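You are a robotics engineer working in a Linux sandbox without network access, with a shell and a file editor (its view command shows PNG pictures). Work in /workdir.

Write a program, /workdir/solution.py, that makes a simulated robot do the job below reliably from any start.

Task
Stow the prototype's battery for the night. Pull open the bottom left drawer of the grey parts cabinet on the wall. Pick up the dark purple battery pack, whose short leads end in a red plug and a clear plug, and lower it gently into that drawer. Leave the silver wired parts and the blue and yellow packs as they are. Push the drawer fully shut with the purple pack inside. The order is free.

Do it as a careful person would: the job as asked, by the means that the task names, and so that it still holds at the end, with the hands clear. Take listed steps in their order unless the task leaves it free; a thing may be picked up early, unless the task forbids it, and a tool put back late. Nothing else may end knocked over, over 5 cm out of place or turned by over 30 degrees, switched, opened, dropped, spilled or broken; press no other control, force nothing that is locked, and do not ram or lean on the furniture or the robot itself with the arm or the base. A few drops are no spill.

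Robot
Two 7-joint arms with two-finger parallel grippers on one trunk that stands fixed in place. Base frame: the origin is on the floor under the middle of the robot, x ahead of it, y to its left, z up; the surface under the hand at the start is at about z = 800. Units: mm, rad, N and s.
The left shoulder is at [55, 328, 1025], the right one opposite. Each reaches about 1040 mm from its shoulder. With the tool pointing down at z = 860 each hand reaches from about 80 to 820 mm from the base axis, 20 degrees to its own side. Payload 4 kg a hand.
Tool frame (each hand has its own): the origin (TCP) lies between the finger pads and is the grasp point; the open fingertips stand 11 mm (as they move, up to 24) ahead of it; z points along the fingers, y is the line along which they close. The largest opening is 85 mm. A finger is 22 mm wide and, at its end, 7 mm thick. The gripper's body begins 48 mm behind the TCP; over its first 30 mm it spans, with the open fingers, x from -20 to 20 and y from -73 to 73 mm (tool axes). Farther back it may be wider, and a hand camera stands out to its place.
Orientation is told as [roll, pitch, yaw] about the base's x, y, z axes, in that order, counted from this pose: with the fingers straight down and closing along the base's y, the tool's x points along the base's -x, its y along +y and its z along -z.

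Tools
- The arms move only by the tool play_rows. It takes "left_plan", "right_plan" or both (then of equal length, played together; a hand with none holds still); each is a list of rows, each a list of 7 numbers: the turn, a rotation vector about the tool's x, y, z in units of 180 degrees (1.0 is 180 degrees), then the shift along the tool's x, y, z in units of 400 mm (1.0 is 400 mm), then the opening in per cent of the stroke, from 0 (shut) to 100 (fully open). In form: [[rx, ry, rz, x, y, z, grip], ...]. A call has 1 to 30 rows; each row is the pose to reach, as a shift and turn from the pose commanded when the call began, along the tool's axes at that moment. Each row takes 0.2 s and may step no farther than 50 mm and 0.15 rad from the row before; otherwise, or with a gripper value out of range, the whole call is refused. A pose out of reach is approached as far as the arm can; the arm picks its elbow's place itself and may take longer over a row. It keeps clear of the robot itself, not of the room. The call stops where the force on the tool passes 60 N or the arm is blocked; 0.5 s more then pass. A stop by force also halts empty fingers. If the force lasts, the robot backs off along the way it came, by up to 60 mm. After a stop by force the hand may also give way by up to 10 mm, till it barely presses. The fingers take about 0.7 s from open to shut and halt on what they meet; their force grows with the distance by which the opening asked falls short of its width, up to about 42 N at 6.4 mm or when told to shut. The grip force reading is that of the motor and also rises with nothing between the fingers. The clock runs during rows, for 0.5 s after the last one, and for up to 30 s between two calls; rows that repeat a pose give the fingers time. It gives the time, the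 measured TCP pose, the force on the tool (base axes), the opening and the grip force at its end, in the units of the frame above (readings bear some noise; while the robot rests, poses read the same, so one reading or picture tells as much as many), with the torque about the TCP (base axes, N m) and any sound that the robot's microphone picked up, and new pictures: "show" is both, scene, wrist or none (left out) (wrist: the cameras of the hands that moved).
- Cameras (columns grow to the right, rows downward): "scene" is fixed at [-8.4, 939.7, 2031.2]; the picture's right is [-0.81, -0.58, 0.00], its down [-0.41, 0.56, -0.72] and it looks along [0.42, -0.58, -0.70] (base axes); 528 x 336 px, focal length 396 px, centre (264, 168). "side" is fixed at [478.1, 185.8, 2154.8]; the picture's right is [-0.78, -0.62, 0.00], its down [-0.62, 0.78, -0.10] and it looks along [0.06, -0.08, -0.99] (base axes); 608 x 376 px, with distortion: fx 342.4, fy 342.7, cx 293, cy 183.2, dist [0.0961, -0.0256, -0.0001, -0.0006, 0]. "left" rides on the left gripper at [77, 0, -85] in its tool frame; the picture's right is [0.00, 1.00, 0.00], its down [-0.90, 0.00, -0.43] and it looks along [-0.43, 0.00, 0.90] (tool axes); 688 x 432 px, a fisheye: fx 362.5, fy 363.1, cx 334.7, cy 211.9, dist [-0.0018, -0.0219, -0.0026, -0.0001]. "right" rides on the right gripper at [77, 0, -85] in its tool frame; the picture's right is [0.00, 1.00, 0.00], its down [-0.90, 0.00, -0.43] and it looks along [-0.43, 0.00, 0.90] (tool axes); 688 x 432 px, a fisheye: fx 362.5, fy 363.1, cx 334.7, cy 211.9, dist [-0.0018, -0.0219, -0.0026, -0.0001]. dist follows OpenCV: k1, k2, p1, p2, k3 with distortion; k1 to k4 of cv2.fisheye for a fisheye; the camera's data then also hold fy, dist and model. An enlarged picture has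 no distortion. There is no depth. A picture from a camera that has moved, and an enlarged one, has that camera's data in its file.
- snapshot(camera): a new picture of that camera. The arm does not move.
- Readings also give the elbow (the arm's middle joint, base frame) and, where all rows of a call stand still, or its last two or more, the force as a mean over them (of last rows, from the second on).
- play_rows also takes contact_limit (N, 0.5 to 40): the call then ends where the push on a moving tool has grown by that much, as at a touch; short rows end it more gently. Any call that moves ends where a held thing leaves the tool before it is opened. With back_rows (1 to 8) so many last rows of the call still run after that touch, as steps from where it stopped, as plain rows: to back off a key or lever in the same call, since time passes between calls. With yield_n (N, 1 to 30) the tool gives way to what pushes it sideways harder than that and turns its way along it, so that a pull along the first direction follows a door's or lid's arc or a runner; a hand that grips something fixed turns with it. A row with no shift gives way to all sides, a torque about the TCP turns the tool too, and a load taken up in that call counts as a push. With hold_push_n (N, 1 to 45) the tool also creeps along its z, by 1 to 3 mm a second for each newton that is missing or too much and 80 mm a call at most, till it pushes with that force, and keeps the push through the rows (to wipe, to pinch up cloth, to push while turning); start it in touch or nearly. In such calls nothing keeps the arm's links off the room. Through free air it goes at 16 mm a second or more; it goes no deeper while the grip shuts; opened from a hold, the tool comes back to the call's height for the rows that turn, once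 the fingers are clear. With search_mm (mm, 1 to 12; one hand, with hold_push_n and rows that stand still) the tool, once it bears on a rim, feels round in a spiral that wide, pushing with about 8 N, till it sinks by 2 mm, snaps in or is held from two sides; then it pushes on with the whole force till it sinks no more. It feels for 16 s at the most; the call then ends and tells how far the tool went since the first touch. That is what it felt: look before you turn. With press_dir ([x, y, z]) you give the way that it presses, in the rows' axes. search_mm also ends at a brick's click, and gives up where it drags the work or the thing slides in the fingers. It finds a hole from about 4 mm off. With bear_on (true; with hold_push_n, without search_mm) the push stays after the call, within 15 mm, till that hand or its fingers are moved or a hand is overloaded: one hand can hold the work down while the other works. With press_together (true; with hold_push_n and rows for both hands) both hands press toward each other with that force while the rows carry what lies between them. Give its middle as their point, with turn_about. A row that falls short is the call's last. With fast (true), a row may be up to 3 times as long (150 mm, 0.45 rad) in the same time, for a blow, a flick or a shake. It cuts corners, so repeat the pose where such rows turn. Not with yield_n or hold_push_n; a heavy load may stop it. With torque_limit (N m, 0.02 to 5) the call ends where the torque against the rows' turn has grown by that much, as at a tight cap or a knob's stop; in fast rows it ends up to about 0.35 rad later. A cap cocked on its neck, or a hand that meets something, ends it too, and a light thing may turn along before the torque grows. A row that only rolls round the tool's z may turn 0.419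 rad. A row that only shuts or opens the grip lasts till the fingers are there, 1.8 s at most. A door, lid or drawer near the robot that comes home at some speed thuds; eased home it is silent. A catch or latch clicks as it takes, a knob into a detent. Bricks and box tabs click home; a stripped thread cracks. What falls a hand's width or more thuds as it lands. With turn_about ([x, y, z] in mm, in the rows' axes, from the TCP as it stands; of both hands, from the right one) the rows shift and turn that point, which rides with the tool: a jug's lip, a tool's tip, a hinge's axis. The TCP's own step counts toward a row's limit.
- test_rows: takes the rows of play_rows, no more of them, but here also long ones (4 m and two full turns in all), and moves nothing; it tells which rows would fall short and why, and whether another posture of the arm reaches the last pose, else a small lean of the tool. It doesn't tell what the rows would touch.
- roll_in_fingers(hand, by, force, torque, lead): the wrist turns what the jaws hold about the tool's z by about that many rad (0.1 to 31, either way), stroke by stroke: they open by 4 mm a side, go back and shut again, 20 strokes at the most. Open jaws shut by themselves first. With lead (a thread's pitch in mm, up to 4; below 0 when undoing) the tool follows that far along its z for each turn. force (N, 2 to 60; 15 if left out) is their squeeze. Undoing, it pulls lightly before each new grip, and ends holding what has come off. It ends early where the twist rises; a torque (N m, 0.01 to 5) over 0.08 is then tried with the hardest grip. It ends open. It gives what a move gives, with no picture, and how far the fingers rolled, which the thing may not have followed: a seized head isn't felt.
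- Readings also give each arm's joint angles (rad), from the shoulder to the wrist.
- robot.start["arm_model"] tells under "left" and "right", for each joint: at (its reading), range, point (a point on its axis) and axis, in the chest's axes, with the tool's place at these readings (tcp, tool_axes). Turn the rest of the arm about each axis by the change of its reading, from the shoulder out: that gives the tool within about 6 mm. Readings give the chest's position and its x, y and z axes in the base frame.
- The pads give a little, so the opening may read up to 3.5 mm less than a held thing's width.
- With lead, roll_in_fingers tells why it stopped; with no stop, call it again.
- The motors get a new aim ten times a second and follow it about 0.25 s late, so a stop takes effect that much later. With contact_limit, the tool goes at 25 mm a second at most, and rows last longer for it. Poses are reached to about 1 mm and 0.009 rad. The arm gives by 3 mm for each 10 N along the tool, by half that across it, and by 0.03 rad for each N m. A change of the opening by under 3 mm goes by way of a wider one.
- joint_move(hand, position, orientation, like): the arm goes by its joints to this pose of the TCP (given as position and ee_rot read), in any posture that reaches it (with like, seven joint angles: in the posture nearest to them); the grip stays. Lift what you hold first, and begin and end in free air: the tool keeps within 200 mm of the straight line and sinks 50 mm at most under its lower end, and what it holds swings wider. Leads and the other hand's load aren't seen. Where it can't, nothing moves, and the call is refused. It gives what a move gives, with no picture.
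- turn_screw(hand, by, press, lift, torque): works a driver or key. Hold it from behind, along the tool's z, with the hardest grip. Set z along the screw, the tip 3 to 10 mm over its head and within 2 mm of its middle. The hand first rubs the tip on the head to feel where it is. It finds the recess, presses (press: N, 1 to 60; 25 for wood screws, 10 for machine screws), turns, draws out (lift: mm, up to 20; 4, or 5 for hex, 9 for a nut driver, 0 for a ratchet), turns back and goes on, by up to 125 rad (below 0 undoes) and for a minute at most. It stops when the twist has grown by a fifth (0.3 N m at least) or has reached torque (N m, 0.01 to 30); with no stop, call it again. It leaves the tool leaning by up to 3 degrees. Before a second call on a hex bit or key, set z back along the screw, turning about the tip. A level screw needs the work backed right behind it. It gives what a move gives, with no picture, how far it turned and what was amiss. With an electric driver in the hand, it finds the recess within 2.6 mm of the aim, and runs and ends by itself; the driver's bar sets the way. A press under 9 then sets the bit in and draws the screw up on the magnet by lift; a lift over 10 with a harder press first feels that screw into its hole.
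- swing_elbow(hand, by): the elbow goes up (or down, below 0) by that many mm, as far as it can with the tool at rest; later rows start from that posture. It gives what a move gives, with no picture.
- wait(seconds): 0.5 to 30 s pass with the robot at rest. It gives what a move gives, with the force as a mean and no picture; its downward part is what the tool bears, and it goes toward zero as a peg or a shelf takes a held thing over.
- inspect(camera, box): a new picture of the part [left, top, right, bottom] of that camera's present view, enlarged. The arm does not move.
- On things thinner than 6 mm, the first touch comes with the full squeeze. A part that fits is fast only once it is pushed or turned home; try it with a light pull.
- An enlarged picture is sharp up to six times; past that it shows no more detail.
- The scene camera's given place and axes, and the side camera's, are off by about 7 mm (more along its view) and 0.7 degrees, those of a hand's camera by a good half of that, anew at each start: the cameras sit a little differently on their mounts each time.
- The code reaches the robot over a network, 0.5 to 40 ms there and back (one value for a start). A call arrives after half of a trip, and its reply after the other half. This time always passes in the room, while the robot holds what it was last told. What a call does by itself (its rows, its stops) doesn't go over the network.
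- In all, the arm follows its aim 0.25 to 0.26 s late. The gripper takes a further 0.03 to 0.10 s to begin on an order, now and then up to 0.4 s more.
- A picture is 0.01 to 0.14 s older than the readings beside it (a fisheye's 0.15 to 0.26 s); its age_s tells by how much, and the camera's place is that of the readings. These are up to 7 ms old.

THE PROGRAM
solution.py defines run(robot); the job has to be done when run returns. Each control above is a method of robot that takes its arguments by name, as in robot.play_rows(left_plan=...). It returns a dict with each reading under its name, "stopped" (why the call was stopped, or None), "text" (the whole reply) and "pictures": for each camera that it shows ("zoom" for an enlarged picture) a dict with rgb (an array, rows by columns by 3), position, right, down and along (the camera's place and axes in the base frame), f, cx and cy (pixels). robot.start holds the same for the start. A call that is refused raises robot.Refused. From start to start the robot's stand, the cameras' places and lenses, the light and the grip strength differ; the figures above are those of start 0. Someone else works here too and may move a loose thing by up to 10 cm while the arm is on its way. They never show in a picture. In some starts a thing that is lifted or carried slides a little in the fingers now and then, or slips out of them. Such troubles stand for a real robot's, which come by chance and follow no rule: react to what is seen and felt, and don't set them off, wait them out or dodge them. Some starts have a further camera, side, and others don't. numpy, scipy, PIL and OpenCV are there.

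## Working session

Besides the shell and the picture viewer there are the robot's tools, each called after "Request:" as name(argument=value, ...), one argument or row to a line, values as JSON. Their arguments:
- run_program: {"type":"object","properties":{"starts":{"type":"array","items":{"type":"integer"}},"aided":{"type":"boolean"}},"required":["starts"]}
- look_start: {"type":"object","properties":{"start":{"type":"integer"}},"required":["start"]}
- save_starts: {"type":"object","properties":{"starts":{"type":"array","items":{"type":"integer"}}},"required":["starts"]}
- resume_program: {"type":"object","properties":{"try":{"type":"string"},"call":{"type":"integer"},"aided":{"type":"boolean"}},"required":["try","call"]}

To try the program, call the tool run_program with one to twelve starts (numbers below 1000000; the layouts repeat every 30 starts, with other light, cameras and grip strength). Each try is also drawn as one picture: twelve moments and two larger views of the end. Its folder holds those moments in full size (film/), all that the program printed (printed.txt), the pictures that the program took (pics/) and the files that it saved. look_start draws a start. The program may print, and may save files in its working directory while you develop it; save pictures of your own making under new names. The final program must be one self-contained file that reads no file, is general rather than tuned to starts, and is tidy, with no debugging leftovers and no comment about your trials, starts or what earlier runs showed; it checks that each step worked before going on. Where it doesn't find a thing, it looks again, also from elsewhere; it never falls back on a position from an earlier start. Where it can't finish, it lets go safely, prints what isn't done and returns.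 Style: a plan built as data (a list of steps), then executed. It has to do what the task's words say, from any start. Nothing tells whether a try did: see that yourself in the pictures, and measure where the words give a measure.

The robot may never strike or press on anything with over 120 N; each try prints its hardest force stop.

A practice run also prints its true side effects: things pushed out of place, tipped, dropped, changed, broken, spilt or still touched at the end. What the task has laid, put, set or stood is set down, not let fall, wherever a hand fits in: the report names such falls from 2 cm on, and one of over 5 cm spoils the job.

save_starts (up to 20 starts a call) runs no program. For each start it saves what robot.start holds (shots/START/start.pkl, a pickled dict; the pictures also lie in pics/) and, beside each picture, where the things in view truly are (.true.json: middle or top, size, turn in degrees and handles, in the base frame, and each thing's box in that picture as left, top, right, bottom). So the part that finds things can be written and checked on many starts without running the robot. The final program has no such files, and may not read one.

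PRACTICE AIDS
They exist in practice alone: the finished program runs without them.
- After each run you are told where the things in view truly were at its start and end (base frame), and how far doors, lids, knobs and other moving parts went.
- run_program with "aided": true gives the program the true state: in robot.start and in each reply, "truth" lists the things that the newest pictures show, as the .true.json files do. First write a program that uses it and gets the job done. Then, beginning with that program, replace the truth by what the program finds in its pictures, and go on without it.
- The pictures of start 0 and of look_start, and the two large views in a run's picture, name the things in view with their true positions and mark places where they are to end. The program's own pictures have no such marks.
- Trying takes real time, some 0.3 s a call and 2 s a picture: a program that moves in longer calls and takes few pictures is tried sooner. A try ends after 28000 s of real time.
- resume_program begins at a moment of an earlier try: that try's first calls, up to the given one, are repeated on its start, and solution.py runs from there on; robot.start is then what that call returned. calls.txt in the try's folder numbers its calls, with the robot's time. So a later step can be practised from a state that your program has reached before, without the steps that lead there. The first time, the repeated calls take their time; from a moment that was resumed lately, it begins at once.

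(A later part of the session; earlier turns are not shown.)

```bash
cd /workdir; ls; ls src dev; wc -l src/*.py; cat src/a_base.py
```

```text
dev
pics
runs
shots
solution.py
src
start0
view
dev:
baseline_024.py
build.sh
cam.py
collect.py
collect2_full.py
cyc.sh
env.py
ev1.py
kin.py
lib.py
m.py
model.py
mont.py
over.py
r1.py
resume_head.py
scen_cycle.py
scen_flat.py
scen_out.py
spy.py
stow.sh
sum.sh
t1.py
t10.py
t11.py
t2.py
t3.py
t4.py
t5.py
t6.py
t7.py
t8.py
t9.py

src:
a_base.py
b_sight.py
c_job.py
  404 src/a_base.py
  280 src/b_sight.py
  599 src/c_job.py
 1283 total
"""Stow the purple battery pack in the bottom left drawer of the parts cabinet.

The right hand pinches the drawer's tab, pulls the drawer out, steadies it and pushes it home.
The left hand moves the pack. On the prototype only the pack's ends are free, and the gripper is
too wide to reach the drawer's floor with a flat pack, so the pack is first stood on its narrow
side on a clear patch of the bench and gripped anew. With its plugs it is longer than the
drawer, so it goes in nose first and along the diagonal.

Lengths are in mm and angles in degrees unless said otherwise; places are in the base frame.
"""
from dataclasses import dataclass, replace
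from functools import cached_property
from typing import Callable, Optional

import cv2
import numpy as np
from scipy import ndimage, optimize, stats
from scipy.spatial.transform import Rotation

X, Y, UP = np.eye(3)
BENCH_Z = 800.0
FREE_AIR_Z = BENCH_Z + 230      # joint moves sag, so they begin and end at least this high

# The pack.
PACK_LENGTH, PACK_WIDTH, PACK_THICKNESS = 63.0, 28.0, 16.0
LOOP_TILT = 17.0                # lying front up on the bench, it is propped up by its cable loop
GOOD_MATCH = 0.12               # the least face_match that counts as seeing the pack

# A drawer, measured from the middle of its front at the height of its tab.
DRAWER_TRAVEL = 125.0
DRAWER_WALL = 3.0
DRAWER_INSIDE = (145.0, 83.0)
DRAWER_FLOOR, DRAWER_RIM = -32.0, 26.0
LABEL_SIZE = (64.0, 18.0)
TAB_DEPTH, TAB_ABOVE_LABEL = 16.0, 18.0

# How the pack goes into the drawer.
STOW_PLACE = (78.5, -6.5)       # where its middle is to rest: inward and to the left
STOW_YAW = -26.0
STOW_TILT = 15.0                # nose down: the red plug under the cabinet, the clear one over the rim
STOW_LEAN = 41.0                # of the hand, from straight down
WAY_IN = ((-45, 46, 8), (-20, 35, 6), (-2.5, 28, 0))    # inward, up and left from the final pose

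# The hand.
STROKE = 85.0
FINGER_HALF_WIDTH = 11.0
TOOL_DOWN = np.diag([-1.0, 1.0, -1.0])
HAND_CORNERS = np.array([[x, side * y, z] for side in (1, -1) for x, y, z in (
    (11, 50, 24), (-11, 50, 24), (20, 73, -48), (-20, 73, -48), (88, 25, -84), (98, 25, -105),
    (-54, 25, -83), (45, 45, -300), (-45, 45, -300))], float)


class StepFailed(Exception):
    """A step of the plan did not do what it should."""


# ---------------------------------------------------------------------------- geometry

def unit(v):
    return np.asarray(v, float) / np.linalg.norm(v)


def level(v):
    """The horizontal direction of a vector."""
    return unit([v[0], v[1], 0.0])


def turn(axis, degrees):
    return Rotation.from_rotvec(unit(axis) * np.radians(degrees)).as_matrix()


def heading(degrees):
    return turn(UP, degrees) @ X


def tool_axes(fingers, camera_side):
    """Tool axes whose z runs along `fingers`, with the camera towards `camera_side`."""
    z = unit(fingers)
    y = unit(np.cross(z, camera_side))
    return np.column_stack([np.cross(y, z), y, z])


def leaning(toward, lean, camera_above=True):
    """Tool axes with the fingers turned from straight down by `lean` to a level direction."""
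    fingers = toward * np.sin(np.radians(lean)) - UP * np.cos(np.radians(lean))
    return tool_axes(fingers, toward if camera_above else -toward)


def angle_between(a, b):
    """The angle between two sets of axes."""
    return np.degrees(Rotation.from_matrix(a.T @ b).magnitude())


def raised(pose, by):
    return pose[0] + by * UP, pose[1]


def in_stages(poses, most=35.0):
    """The poses, with others put between them so that no turn exceeds `most`."""
    stages = [poses[0]]
    for (p0, r0), (p1, r1) in zip(poses, poses[1:]):
        spin, count = Rotation.from_matrix(r0.T @ r1).as_rotvec(), int(angle_between(r0, r1) / most) + 1
        stages += [(p0 + (p1 - p0) * k / count, r0 @ Rotation.from_rotvec(spin * k / count).as_matrix())
                   for k in range(1, count + 1)]
    return stages


def tip_lead(width):
    """How far the fingertips stand ahead of the TCP; they swing forward as they shut."""
    return np.interp(width, [0, 28, 45, 63, 85], [24, 24, 22, 18, 11])


def grid(*ranges):
    """All combinations of the given values, one to a row."""
    return np.stack(np.meshgrid(*ranges, indexing="ij"), -1).reshape(-1, len(ranges))


def ramp(values, zero, one):
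    """Scales values to run from 0 to 1 between two limits."""
    return np.clip((values - zero) / (one - zero), 0, 1)


def climb(score, start, spans, points=7, rounds=4):
    """Maximises score(rows of parameters) on ever finer grids. Returns the row and its score."""
    best, offsets = np.array(start, float), grid(*[np.linspace(-s, s, points) for s in spans])
    for _ in range(rounds):
        scores = score(best + offsets)
        best, offsets = best + offsets[scores.argmax()], offsets * 2.4 / (points - 1)
    return best, scores.max()


# ---------------------------------------------------------------------------- pictures

class View:
    """A picture with its camera; `shift` corrects the camera's given place."""

    def __init__(self, picture, shift):
        self.rgb = np.asarray(picture["rgb"], np.float32)
        self.position = np.asarray(picture["position"], float) + shift
        self.axes = np.column_stack([picture[k] for k in ("right", "down", "along")])
        self.focal = np.array([picture["f"], picture.get("fy", picture["f"])])
        self.centre = np.array([picture["cx"], picture["cy"]])
        self.fisheye = picture["dist"] if picture.get("model") == "fisheye" else None

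    def project(self, points):
        local = (np.asarray(points) - self.position) @ self.axes
        if self.fisheye is None:
            scale = 1 / np.maximum(local[..., 2], 1e-3)
        else:
            radius = np.hypot(local[..., 0], local[..., 1]) + 1e-9
            angle = np.arctan2(radius, local[..., 2])
            scale = angle * np.polyval([*self.fisheye[::-1], 1], angle ** 2) / radius
        return self.centre + self.focal * local[..., :2] * scale[..., None]

    def sample(self, image, points, outside=0.0):
        """The values of a map made from this picture, at a 2-D array of places."""
        pixels = self.project(points).astype(np.float32)
        return cv2.remap(image, pixels[..., 0], pixels[..., 1], cv2.INTER_LINEAR,
                         borderValue=(outside,) * 4)

    @cached_property
    def shade(self):
        """Brightness on a log scale, on which contrasts do not depend on the light."""
        return np.log(cv2.GaussianBlur(self.rgb.mean(2), (0, 0), 0.7) + 15)

    @cached_property
    def balanced(self):
        """The picture with its colour cast taken out; white surfaces read about 1."""
        pixels = self.rgb[::4, ::4].reshape(-1, 3)
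        pixels = pixels[pixels.max(1) < 250]
        white = np.median(pixels[pixels.sum(1) >= np.median(pixels.sum(1))], 0)
        return cv2.GaussianBlur(self.rgb, (0, 0), 1.0) / white

    @cached_property
    def colours(self):
        """How dark purple, how pale and how red each pixel is, from 0 to 1."""
        red, green, blue = np.log(self.balanced + 0.015).transpose(2, 0, 1)
        light = self.balanced.mean(2)
        purple = ramp(np.minimum(red - green, blue - red + 0.06), 0.05, 0.16)
        return np.dstack([purple * ramp(light, 0.55, 0.35), ramp(light, 0.2, 0.45),
                          ramp(red - np.maximum(green, blue), 0.5, 0.9)])


# ---------------------------------------------------------------------------- arms

class Kinematics:
    """One arm's joints, used to choose postures that keep well inside their ranges."""

    def __init__(self, start, name):
        model = start["arm_model"][name]
        chest, origin = np.array(start["chest axes"]).T, np.array(start["chest position"])
        self.zero = np.array(model["at"])
        self.low, self.high = np.array(model["range"]).T
        self.points = np.array(model["point"]) @ chest.T + origin
        self.axes = np.array([unit(chest @ axis) for axis in model["axis"]])
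        self.tcp = chest @ model["tcp"] + origin
        self.tool = Rotation.from_matrix(chest @ np.array(model["tool_axes"]).T).as_matrix()
        self.shoulder = self.points[1]

    def forward(self, q):
        """For rows of joint angles: the TCPs, tool axes, joint places and joint axes."""
        rot, shift = np.tile(np.eye(3), (len(q), 1, 1)), np.zeros((len(q), 3))
        points, axes = [], []
        for point, axis, angle in zip(self.points, self.axes, (q - self.zero).T):
            points.append(rot @ point + shift)
            axes.append(rot @ axis)
            rot = rot @ Rotation.from_rotvec(np.outer(angle, axis)).as_matrix()
            shift = points[-1] - rot @ point
        return rot @ self.tcp + shift, rot @ self.tool, np.stack(points, 1), np.stack(axes, 1)

    def inverse(self, pos, rot, q, rounds=50, keep_swing=False):
        """Moves rows of joint angles to a pose; also tells which of them got there."""
        margin = np.array([0.2, 0.2, 0.2, 0.1, 0.2, 0.1, 0.2])
        for _ in range(rounds):
            tcp, tool, points, axes = self.forward(q)
            error = np.hstack([(pos - tcp) / 300,
                               Rotation.from_matrix(rot @ tool.transpose(0, 2, 1)).as_rotvec()])
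            jac = np.concatenate([np.cross(axes, tcp[:, None] - points) / 300, axes], 2)
            jac[:, 2] *= not keep_swing
            gram = jac.transpose(0, 2, 1) @ jac + 0.003 * np.eye(6)
            step = (jac @ np.linalg.solve(gram, error[..., None]))[..., 0]
            step /= np.maximum(1, np.abs(step).max(1, keepdims=True) / 0.4)
            q = np.clip(q + step, self.low + margin, self.high - margin)
        return q, np.linalg.norm(error, axis=1) < 0.004

    def posture(self, now, poses):
        """Elbow-up joint angles at the first pose from which the others follow, or None."""
        pos, rot = poses[0]
        out = level(pos - 300 * rot[:, 2] - self.shoulder)
        facing = np.arctan2(out[1], out[0]) * self.axes[0, 2]
        seeds = grid([facing], [0.6], [-1, -0.5, 0, 0.5, 1], [1.5], [-1.2, 1.2], [-1, 1], [-2, 0, 2])
        first, good = self.inverse(pos, rot, seeds, keep_swing=True)
        first = q = first[good & (np.abs(first[:, 0] - facing) < 1.5)]
        strain = np.zeros(len(q))
        for pos, rot in in_stages(poses):
            if len(q) == 0:
                return None
            q, good = self.inverse(pos, rot, q, rounds=20)
            elbow_sag = np.maximum(0, self.shoulder[2] + 230 - self.forward(q)[2][:, 3, 2])
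            near_limit = np.maximum(0, np.abs(q[:, ::2]) - 2.2).sum(1)
            strain = np.maximum(strain, elbow_sag / 25 + 5 * near_limit)
            first, q, strain = first[good], q[good], strain[good]
        if len(q) == 0:
            return None
        cost = strain + 1.5 * np.abs(first[:, 2]) + 0.5 * np.linalg.norm(first - now, axis=1)
        return first[np.argmin(cost + np.array([self.detour(now, f) for f in first]) / 100)]

    def detour(self, q0, q1):
        """How far the TCP strays from the straight line as the joints go from q0 to q1."""
        share = np.linspace(0, 1, 9)[:, None]
        tcp = self.forward(q0 + share * (q1 - q0))[0]
        return np.linalg.norm(tcp - (tcp[0] + share * (tcp[-1] - tcp[0])), axis=1).max()


class Hand:
    """One arm with its gripper and camera."""

    def __init__(self, robot, name):
        self.robot, self.name = robot, name
        self.kinematics = Kinematics(robot.start, name)
        self.asked_width = STROKE
        self._read(robot.start)
        self.home = self.pos, leaning(X, 20)
        self.lens = robot.start["pictures"][name]
        given = View(self.lens, 0)
        self.camera_place = self.rot.T @ (given.position - self.pos)
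        self.camera_axes = self.rot.T @ given.axes
        self.camera_error = np.zeros(3)

    def _read(self, reply):
        self.pos = np.array(reply[self.name + "_position"], float)
        self.rot = Rotation.from_euler("xyz", reply[self.name + "_ee_rot"]).as_matrix() @ TOOL_DOWN
        self.joints = np.array(reply[self.name + "_joint angles"], float)
        self.width = reply[self.name + "_gripper_width"]
        self.force = np.array(reply[self.name + "_ft_force"], float)

    def _row(self, pos, rot):
        spin = Rotation.from_matrix(self.rot.T @ rot).as_rotvec()
        return np.concatenate([spin / np.pi, self.rot.T @ (pos - self.pos) / 400])

    def _plan(self, rows):
        grip = 100 * self.asked_width / STROKE
        return {self.name + "_plan": [[float(v) for v in (*row, grip)] for row in rows]}

    def _play(self, rows, **options):
        reply = self.robot.play_rows(**self._plan(rows), **options)
        self._read(reply)
        return reply["stopped"]

    def move(self, pos, rot=None, step=35.0, **options):
        """Goes in a straight line, `step` a row. Returns why it was stopped, if it was."""
        rot = self.rot if rot is None else rot
        while True:
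            whole = self._row(pos, rot)
            count = int(max(np.linalg.norm(pos - self.pos) / step,
                            angle_between(rot, self.rot) / 6.5)) + 1
            rows = [whole * k / count for k in range(1, min(count, 28) + 1)]
            before = self.pos, self.rot
            stopped = self._play(rows + rows[-1:] * 2, **options)
            if stopped or count <= 28:
                return stopped
            if np.linalg.norm(before[0] - self.pos) + angle_between(before[1], self.rot) < 5:
                return "at the end of its reach"

    def reach(self, pos, rot=None, step=35.0, within=5.0, **options):
        """A straight move that has to arrive."""
        rot = self.rot if rot is None else rot
        for _ in range(3):
            stopped = self.move(pos, rot, step, **options)
            if stopped:
                raise StepFailed(f"the {self.name} hand was {stopped.split(';')[0]}")
            miss, twist = np.linalg.norm(pos - self.pos), angle_between(rot, self.rot)
            if miss < within and twist < within:
                return
        if miss > within + 3 or twist > within + 2:
            raise StepFailed(f"the {self.name} hand cannot reach {np.round(pos)}")

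    def can_reach(self, poses):
        return self.kinematics.posture(self.joints, poses) is not None

    def can_follow(self, poses):
        """Whether straight moves lead through the poses from the arm's present posture."""
        rows = [self._row(*pose) for pose in in_stages([(self.pos, self.rot), *poses], 60)[1:]]
        return "every row is in reach" in self.robot.test_rows(**self._plan(rows))["text"]

    def go(self, poses, step=35.0, straight=False):
        """Goes through free air to the first pose, in a posture that suits the others too.

        The elbow wanders on long straight moves, so those are made only when asked for."""
        pos, rot = poses[0]
        near = np.linalg.norm(pos - self.pos) < 150 and angle_between(rot, self.rot) < 50
        if not ((near or straight) and self.can_follow(poses)):
            try:
                self._change_posture(poses)
            except self.robot.Refused:
                if not self.can_follow(poses):
                    self._change_posture([self.home])
                    self._change_posture(poses)
        self.reach(pos, rot, step)

    def _change_posture(self, poses):
        pos, rot = poses[0]
        if pos[2] < FREE_AIR_Z:
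            pos = np.array([pos[0], pos[1], FREE_AIR_Z])
            rot = tool_axes(rot[:, 2] - UP, rot[:, 0])
        for ahead in (poses, poses[:2]):
            posture = self.kinematics.posture(self.joints, [(pos, rot), *ahead])
            if posture is not None:
                break
        else:
            raise StepFailed(f"the {self.name} hand has no posture for {np.round(poses[0][0])}")
        self.rise(FREE_AIR_Z)
        self._joint_move(pos, rot, posture, splits=2)

    def _joint_move(self, pos, rot, posture, splits):
        """A joint move; one that strays far from the straight line or is refused goes in halves."""
        if splits == 0 or self.kinematics.detour(self.joints, posture) < 90:
            orientation = Rotation.from_matrix(rot @ TOOL_DOWN.T).as_euler("xyz")
            try:
                reply = self.robot.joint_move(hand=self.name, position=pos.tolist(),
                                              orientation=orientation.tolist(), like=posture.tolist())
            except self.robot.Refused:
                if splits == 0:
                    raise
            else:
                self._read(reply)
                if reply["stopped"]:
                    raise StepFailed(f"the {self.name} hand was {reply['stopped'].split(';')[0]}")
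                return
        halfway = (self.joints + posture)[None] / 2
        middle = (self.pos + pos) / 2, self.kinematics.forward(halfway)[1][0]
        self._joint_move(*middle, self.kinematics.inverse(*middle, halfway)[0][0], splits - 1)
        self._joint_move(pos, rot, posture, splits - 1)

    def rise(self, height):
        """Goes straight up to a height, if it is lower, and turns more upright as it does."""
        if self.pos[2] < height - 5:
            upright = tool_axes(self.rot[:, 2] - UP * (height - self.pos[2]) / 200, self.rot[:, 0])
            self.move(np.array([*self.pos[:2], height]), upright)

    def set_fingers(self, width):
        self.asked_width = float(np.clip(width, 0, STROKE))
        self._play([np.zeros(6)] * 4)

    def camera_pose(self, place, rot):
        """The tool pose that puts the camera at a place."""
        return place - rot @ (self.camera_place + self.camera_error), rot

    def look(self):
        picture = self.robot.snapshot(camera=self.name)["pictures"][self.name]
        return View(picture, self.rot @ self.camera_error)

    def zoom(self, point, radius):
        """An enlarged picture of a ball around a point."""
        wide = View({**self.lens, "position": self.pos + self.rot @ self.camera_place,
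                     **dict(zip(("right", "down", "along"), (self.rot @ self.camera_axes).T))},
                    self.rot @ self.camera_error)
        size = np.array(wide.rgb.shape[1::-1])
        half = min(wide.focal[0] * np.arctan2(radius, np.linalg.norm(point - wide.position)),
                   size.min() / 2 - 1)
        middle = np.clip(wide.project(point), half, size - half)
        box = [int(v) for v in (*(middle - half), *(middle + half))]
        picture = self.robot.inspect(camera=self.name, box=box)["pictures"]["zoom"]
        return View(picture, self.rot @ self.camera_error)
```

```bash
cd /workdir; cat src/b_sight.py
```

```text
# ---------------------------------------------------------------------------- finding things

def outline_contrast(views, points, bright_side, gap):
    """For each row of outline points, how clearly the pictures show that outline (up to 1)."""
    steps = [view.sample(view.shade, points + gap * bright_side, np.nan)
             - view.sample(view.shade, points - gap * bright_side, np.nan) for view in views]
    return np.nan_to_num(np.tanh(np.array(steps) / 0.8)).mean((0, 2))


def camera_offset(hand, view):
    """How far a hand camera sits from its given place, judged by the open finger pads."""
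    edges = [(grid(np.linspace(-6, 6, 7), [43.1], [11]), [0, 0, 1]),
             (grid([-11], [43.1], np.linspace(-22, 4, 12)), [-1, 0, 0]),
             (grid([9.8], np.linspace(44, 48.5, 6), [9.6]), [0.6, 0, 0.8])]
    points = np.vstack([p * [1, side, 1] for p, _ in edges for side in (1, -1)])
    outward = np.vstack([np.tile(n, (2 * len(p), 1)) for p, n in edges]) @ hand.rot.T

    def score(gap):
        return lambda shifts: outline_contrast(
            [view], hand.pos + (points - shifts[:, None]) @ hand.rot.T, outward, gap)

    rough, _ = climb(score(1.5), np.zeros(3), [11] * 3, points=23, rounds=1)
    return climb(score(0.7), rough, [2] * 3, points=9, rounds=3)


def rectangle(length, width):
    """Points round a rectangle in a plane, each with the direction into the rectangle."""
    along, across = np.linspace(-0.45, 0.45, 12), np.linspace(-0.35, 0.35, 6)
    sides = [(grid(along, [s / 2]), [0, -s]) for s in (1, -1)]
    sides += [(grid([s / 2], across), [-s, 0]) for s in (1, -1)]
    return (np.vstack([p for p, _ in sides]) * [length, width],
            np.vstack([np.tile(n, (len(p), 1)) for p, n in sides]))


def find_labels(views):
    """The places of the drawer labels on the wall ahead, from two or more pictures."""
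    cell = 3.0
    wall = grid([0], np.arange(-600, 600, cell), np.arange(900, 1500, cell)).reshape(400, 200, 3)
    across, up = np.meshgrid(np.arange(-42, 43, cell), np.arange(-15, 31, cell), indexing="ij")
    label = (abs(across) < LABEL_SIZE[0] / 2) & (abs(up) < LABEL_SIZE[1] / 2)
    lettering = (abs(across) < 26) & (abs(up) < 4)
    tab = (abs(across) < 28) & (abs(up - TAB_ABOVE_LABEL) < 2)
    front = cv2.GaussianBlur(np.float32(label - 0.6 * lettering + 0.8 * tab), (0, 0), 0.6)
    ends = front - front.mean(0)    # long level edges do not match this

    def likeness(x):
        shades = [view.sample(view.shade, wall + x * X) for view in views]
        return np.maximum(0, np.min([cv2.matchTemplate(shade, template, cv2.TM_CCOEFF_NORMED) * gain
                                     for shade in shades for template, gain in ((front, 1), (ends, 1.6))], 0))

    depths = views[0].position[0] + np.geomspace(280, 700, 80)
    volume = np.array([likeness(x) for x in depths])
    volume[np.abs(depths - depths[(volume ** 6).sum((1, 2)).argmax()]) > 50] = 0
    peaks = np.argwhere((volume == ndimage.maximum_filter(volume, (41, 21, 17))) & (volume > 0.5))
    places = np.array([wall[j, k] + [depths[i], -across.min(), -up.min()] for i, j, k in peaks])
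    places = places.reshape(-1, 3)
    apart = np.abs(places[:, None] - places)
    in_line = ((apart[..., 1:].min(2) < 10) & (np.linalg.norm(apart, axis=2) < 130)).sum(1) - 1
    return places[in_line >= 1]


def fit_label(views, guess, axes, reach):
    """The middle of the drawer label near a guess, and how clearly it shows.

    `axes` has the directions into the cabinet, to the left and up as its columns."""
    points, inward = (p @ axes[:, 1:].T for p in rectangle(*LABEL_SIZE))

    def score(gap):
        return lambda shifts: outline_contrast(
            views, guess + (shifts @ axes.T)[:, None] + points, inward, gap)

    rough, _ = climb(score(1.8), np.zeros(3), reach, points=13, rounds=1)
    shift, contrast = climb(score(0.8), rough, [3, 2, 2])
    return guess + axes @ shift, contrast


def fit_tab_height(views, label, axes):
    """How far above its label a drawer's pale tab is."""
    heights = np.arange(10, 30, 0.2)
    edge = label + grid([-TAB_DEPTH], np.linspace(-20, 20, 9), [0]) @ axes.T
    edge = edge + heights[:, None, None] * UP
    return heights[np.argmax(sum(outline_contrast(views, edge + 1.5 * side, -side, 0.8)
                                 for side in (UP, -UP)))]


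@dataclass(frozen=True)
class Face:
    """A side of the pack that can lie uppermost."""
    name: str
    width: float
    height: float                   # of the pack as it then lies
    label: tuple = (0.0, 0.0, 0.0)  # its middle towards the red plug, its length and its width

    def template(self, u, v):
        """Weights for the three colours at places along and across the face, and an offset."""
        def within(middle, length, width):
            return ramp(np.maximum(abs(u - middle) - length / 2, abs(v) - width / 2), 0.5, -0.5)

        face = within(0, PACK_LENGTH - 2.8, self.width - 2.4)    # its edges are rounded
        label = within(*self.label) * (self.label[1] > 0)
        body, margin = face - label, within(0, PACK_LENGTH + 8, self.width + 8) - face
        weights = np.dstack([body - 0.5 * (label + margin), 0.4 * (label - body), 0.7 * body])
        return weights, -(0.25 * body + 0.1 * label).sum()


FRONT = Face("front", PACK_WIDTH, PACK_THICKNESS, (17.2, 19.5, 22.0))
BACK = Face("back", PACK_WIDTH, PACK_THICKNESS)
SPINE = Face("spine", PACK_THICKNESS, PACK_WIDTH, (0.0, 40.2, 7.2))
BELLY = Face("belly", PACK_THICKNESS, PACK_WIDTH)


@dataclass
class Pack:
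    """Where the pack is. Its axes run towards the red plug, to the left and out of `face`."""
    middle: np.ndarray
    axes: np.ndarray
    face: Face

    @property
    def nose(self):
        return self.axes[:, 0]

    @property
    def top(self):
        return self.middle + self.axes[:, 2] * self.face.height / 2

    @property
    def tilt(self):
        return np.degrees(np.arccos(min(self.axes[2, 2], 1)))

    @property
    def bottom_z(self):
        return self.middle[2] - self.face.height / 2


def plane(middle, half, cell):
    """A level square of places; the first index runs along x and the second along y."""
    steps = np.arange(-half, half + cell / 2, cell)
    return middle + grid(steps, steps, [0]).reshape(len(steps), len(steps), 3)


def seen_colours(views, points):
    return np.mean([view.sample(view.colours, points) for view in views], 0)


def purple_spots(views, count=3):
    """Places where wide pictures of the bench show a purple patch of about the pack's size."""
    cell, heights = 4.0, BENCH_Z + np.arange(16, 120, 20)
    area = plane(np.array([550.0, 300.0, 0.0]), 700, cell)
    volume = []
    for z in heights:
        maps = [view.sample(view.colours, area + z * UP)[..., 0] for view in views]
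        maps = np.sort([cv2.GaussianBlur(m, (0, 0), 10 / cell)
                        - 3 * cv2.GaussianBlur(m, (0, 0), 45 / cell) for m in maps], 0)
        volume.append(maps[-2:].mean(0))
    best, layer = np.max(volume, 0), np.argmax(volume, 0)
    peaks = np.argwhere((best == ndimage.maximum_filter(best, 35)) & (best > 0.02))
    peaks = sorted(map(tuple, peaks), key=lambda p: -best[p])[:count]
    return [area[p] + heights[layer[p]] * UP for p in peaks]


def label_contrast(views, face, tops, axes, gap):
    """For rows of places of a face, how clearly the pictures show its label's outline."""
    points, inward = (p @ axes[:, :2].T for p in rectangle(*face.label[1:]))
    return outline_contrast(views, tops[:, None] + face.label[0] * axes[:, 0] + points, inward, gap)


def colour_match(views, face, top, axes):
    """How well the pictures' colours fit a face of the pack at that pose (up to about 1)."""
    u, v = np.meshgrid(np.arange(-36, 36.1), np.arange(-19, 19.1), indexing="ij")
    weights, offset = face.template(u, v)
    colours = seen_colours(views, top + u[..., None] * axes[:, 0] + v[..., None] * axes[:, 1])
    return ((weights * colours).sum() + offset) / 1000


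def face_match(views, face, top, axes):
    """The colour match, plus the label's outline, which shows even under a sheen."""
    outline = label_contrast(views, face, top[None], axes, 0.8)[0] if face.label[1] else 0
    return colour_match(views, face, top, axes) + 0.3 * outline


def refine_face(views, face, top, axes, free):
    """Fits a face's pose; `free` picks among its three shifts and three turns."""
    def pose(values):
        change = np.zeros(6)
        change[list(free)] = values
        spin = Rotation.from_rotvec(np.radians(change[3:])).as_matrix()
        return top + change[:3], axes @ spin, 0.0003 * (change[3:5] ** 2).sum() ** 0.9

    def cost(values):
        place, rot, tilt_penalty = pose(values)
        return tilt_penalty - face_match(views, face, place, rot)

    simplex = np.vstack([np.zeros(len(free)), 3 * np.eye(len(free))])
    fit = optimize.minimize(cost, simplex[0], method="Nelder-Mead",
                            options={"initial_simplex": simplex, "xatol": 0.1, "fatol": 1e-3})
    return (*pose(fit.x)[:2], -fit.fun)


def red_plug_area(views, pack):
    """How much solid red, in mm², lies ahead of the pack where its red plug belongs."""
    places = grid(np.arange(38, 85.0), np.arange(-35, 35.0), [0]).reshape(47, 70, 3)
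    places = pack.middle + places @ pack.axes.T
    return np.median([cv2.morphologyEx(view.sample(view.colours, places)[..., 2], cv2.MORPH_OPEN,
                                       np.ones((3, 3))).sum() for view in views])


def fit_pack(views, guess, floor):
    """The pack near a guess and above a floor, from close pictures of it, or None."""
    cell = 1.5
    area = plane(guess, 90, cell)
    heights = np.arange(max(floor + 10 - guess[2], -45), 46, 2.0)
    maps = [np.array([view.sample(view.colours, area[::2, ::2] + z * UP)[..., 0] for view in views])
            for z in heights]
    agreement = [(m.sum(0) ** 2).sum() / (1 + (m ** 2).sum()) for m in maps]
    area = area + heights[np.argmax(agreement)] * UP
    colours = seen_colours(views, area)

    fits, window = [], plane(np.zeros(3), 42, cell)
    for face in (FRONT, BACK, SPINE, BELLY):
        trials = []
        for yaw in range(0, 360 if face is FRONT else 180, 6):
            axes = turn(UP, yaw)
            weights, offset = face.template(window @ axes[:, 0], window @ axes[:, 1])
            match = offset + sum(cv2.filter2D(colours[..., k], -1, weights[..., k],
                                              borderType=cv2.BORDER_CONSTANT) for k in range(3))
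            trials.append((match.max(), area.reshape(-1, 3)[match.argmax()], axes))
        _, top, axes = max(trials, key=lambda trial: trial[0])
        rolls = (0, -LOOP_TILT) if face is FRONT else (0,)
        fits += [(face, *refine_face(views, face, top, axes @ turn(X, roll), range(6))) for roll in rolls]
    face, top, axes, match = max(fits, key=lambda fit: fit[3])
    if match < GOOD_MATCH or colour_match(views, face, top, axes) < GOOD_MATCH / 3:
        return None
    if axes[2, 2] > np.cos(np.radians(7)):
        axes = np.column_stack([level(axes[:, 0]), np.cross(UP, level(axes[:, 0])), UP])
    top[2] = max(top[2], floor + face.height)
    ways = [axes] if face is FRONT else [axes, axes * [-1, -1, 1]]
    packs = [Pack(top - axes[:, 2] * face.height / 2, way, face) for way in ways]
    return max(packs, key=lambda pack: red_plug_area(views, pack))


class BenchMap:
    """How far each place on the bench is from the nearest thing, edge or unseen part."""
    CELL = 5.0

    def __init__(self, views):
        self.places = plane(np.array([500.0, 350.0, BENCH_Z]), 550, self.CELL)
        bare = np.zeros(self.places.shape[:2], bool)
        for view in views:
            rough = cv2.morphologyEx(view.shade, cv2.MORPH_GRADIENT, np.ones((7, 7))) > 0.22
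            plain = ~rough & (view.balanced.min(2) > 0.35)
            bare |= view.sample(np.float32(plain), self.places) > 0.9
        self.room = ndimage.distance_transform_edt(np.pad(bare, 1))[1:-1, 1:-1] * self.CELL

    def room_at(self, place):
        index = np.round((place[:2] - self.places[0, 0, :2]) / self.CELL).astype(int)
        return self.room[tuple(np.clip(index, 0, len(self.room) - 1))]

    def clear_spots(self, near, count=6):
        """Roomy places some way apart, those closest to `near` first."""
        merit = 2 * np.minimum(self.room, 150) - np.linalg.norm(self.places - near, axis=2) / 2
        merit[self.room < 90] = -np.inf
        spots = []
        while len(spots) < count and merit.max() > -np.inf:
            spots.append(self.places.reshape(-1, 3)[merit.argmax()])
            merit[np.linalg.norm(self.places - spots[-1], axis=2) < 90] = -np.inf
        return spots


def slide_in_hand(view, pack):
    """How far a held pack's long label is from where it should be, and how clearly it shows."""
    def score(gap):
        return lambda slides: label_contrast(
            [view], SPINE, pack.top + slides @ pack.axes.T, pack.axes, gap)

    rough, _ = climb(score(0.8), np.zeros(3), [18, 8, 12], points=25, rounds=1)
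    slide, contrast = climb(score(0.4), rough, [2, 0.5, 2])
    return pack.axes @ (slide * [1, 0, 1]), contrast
```

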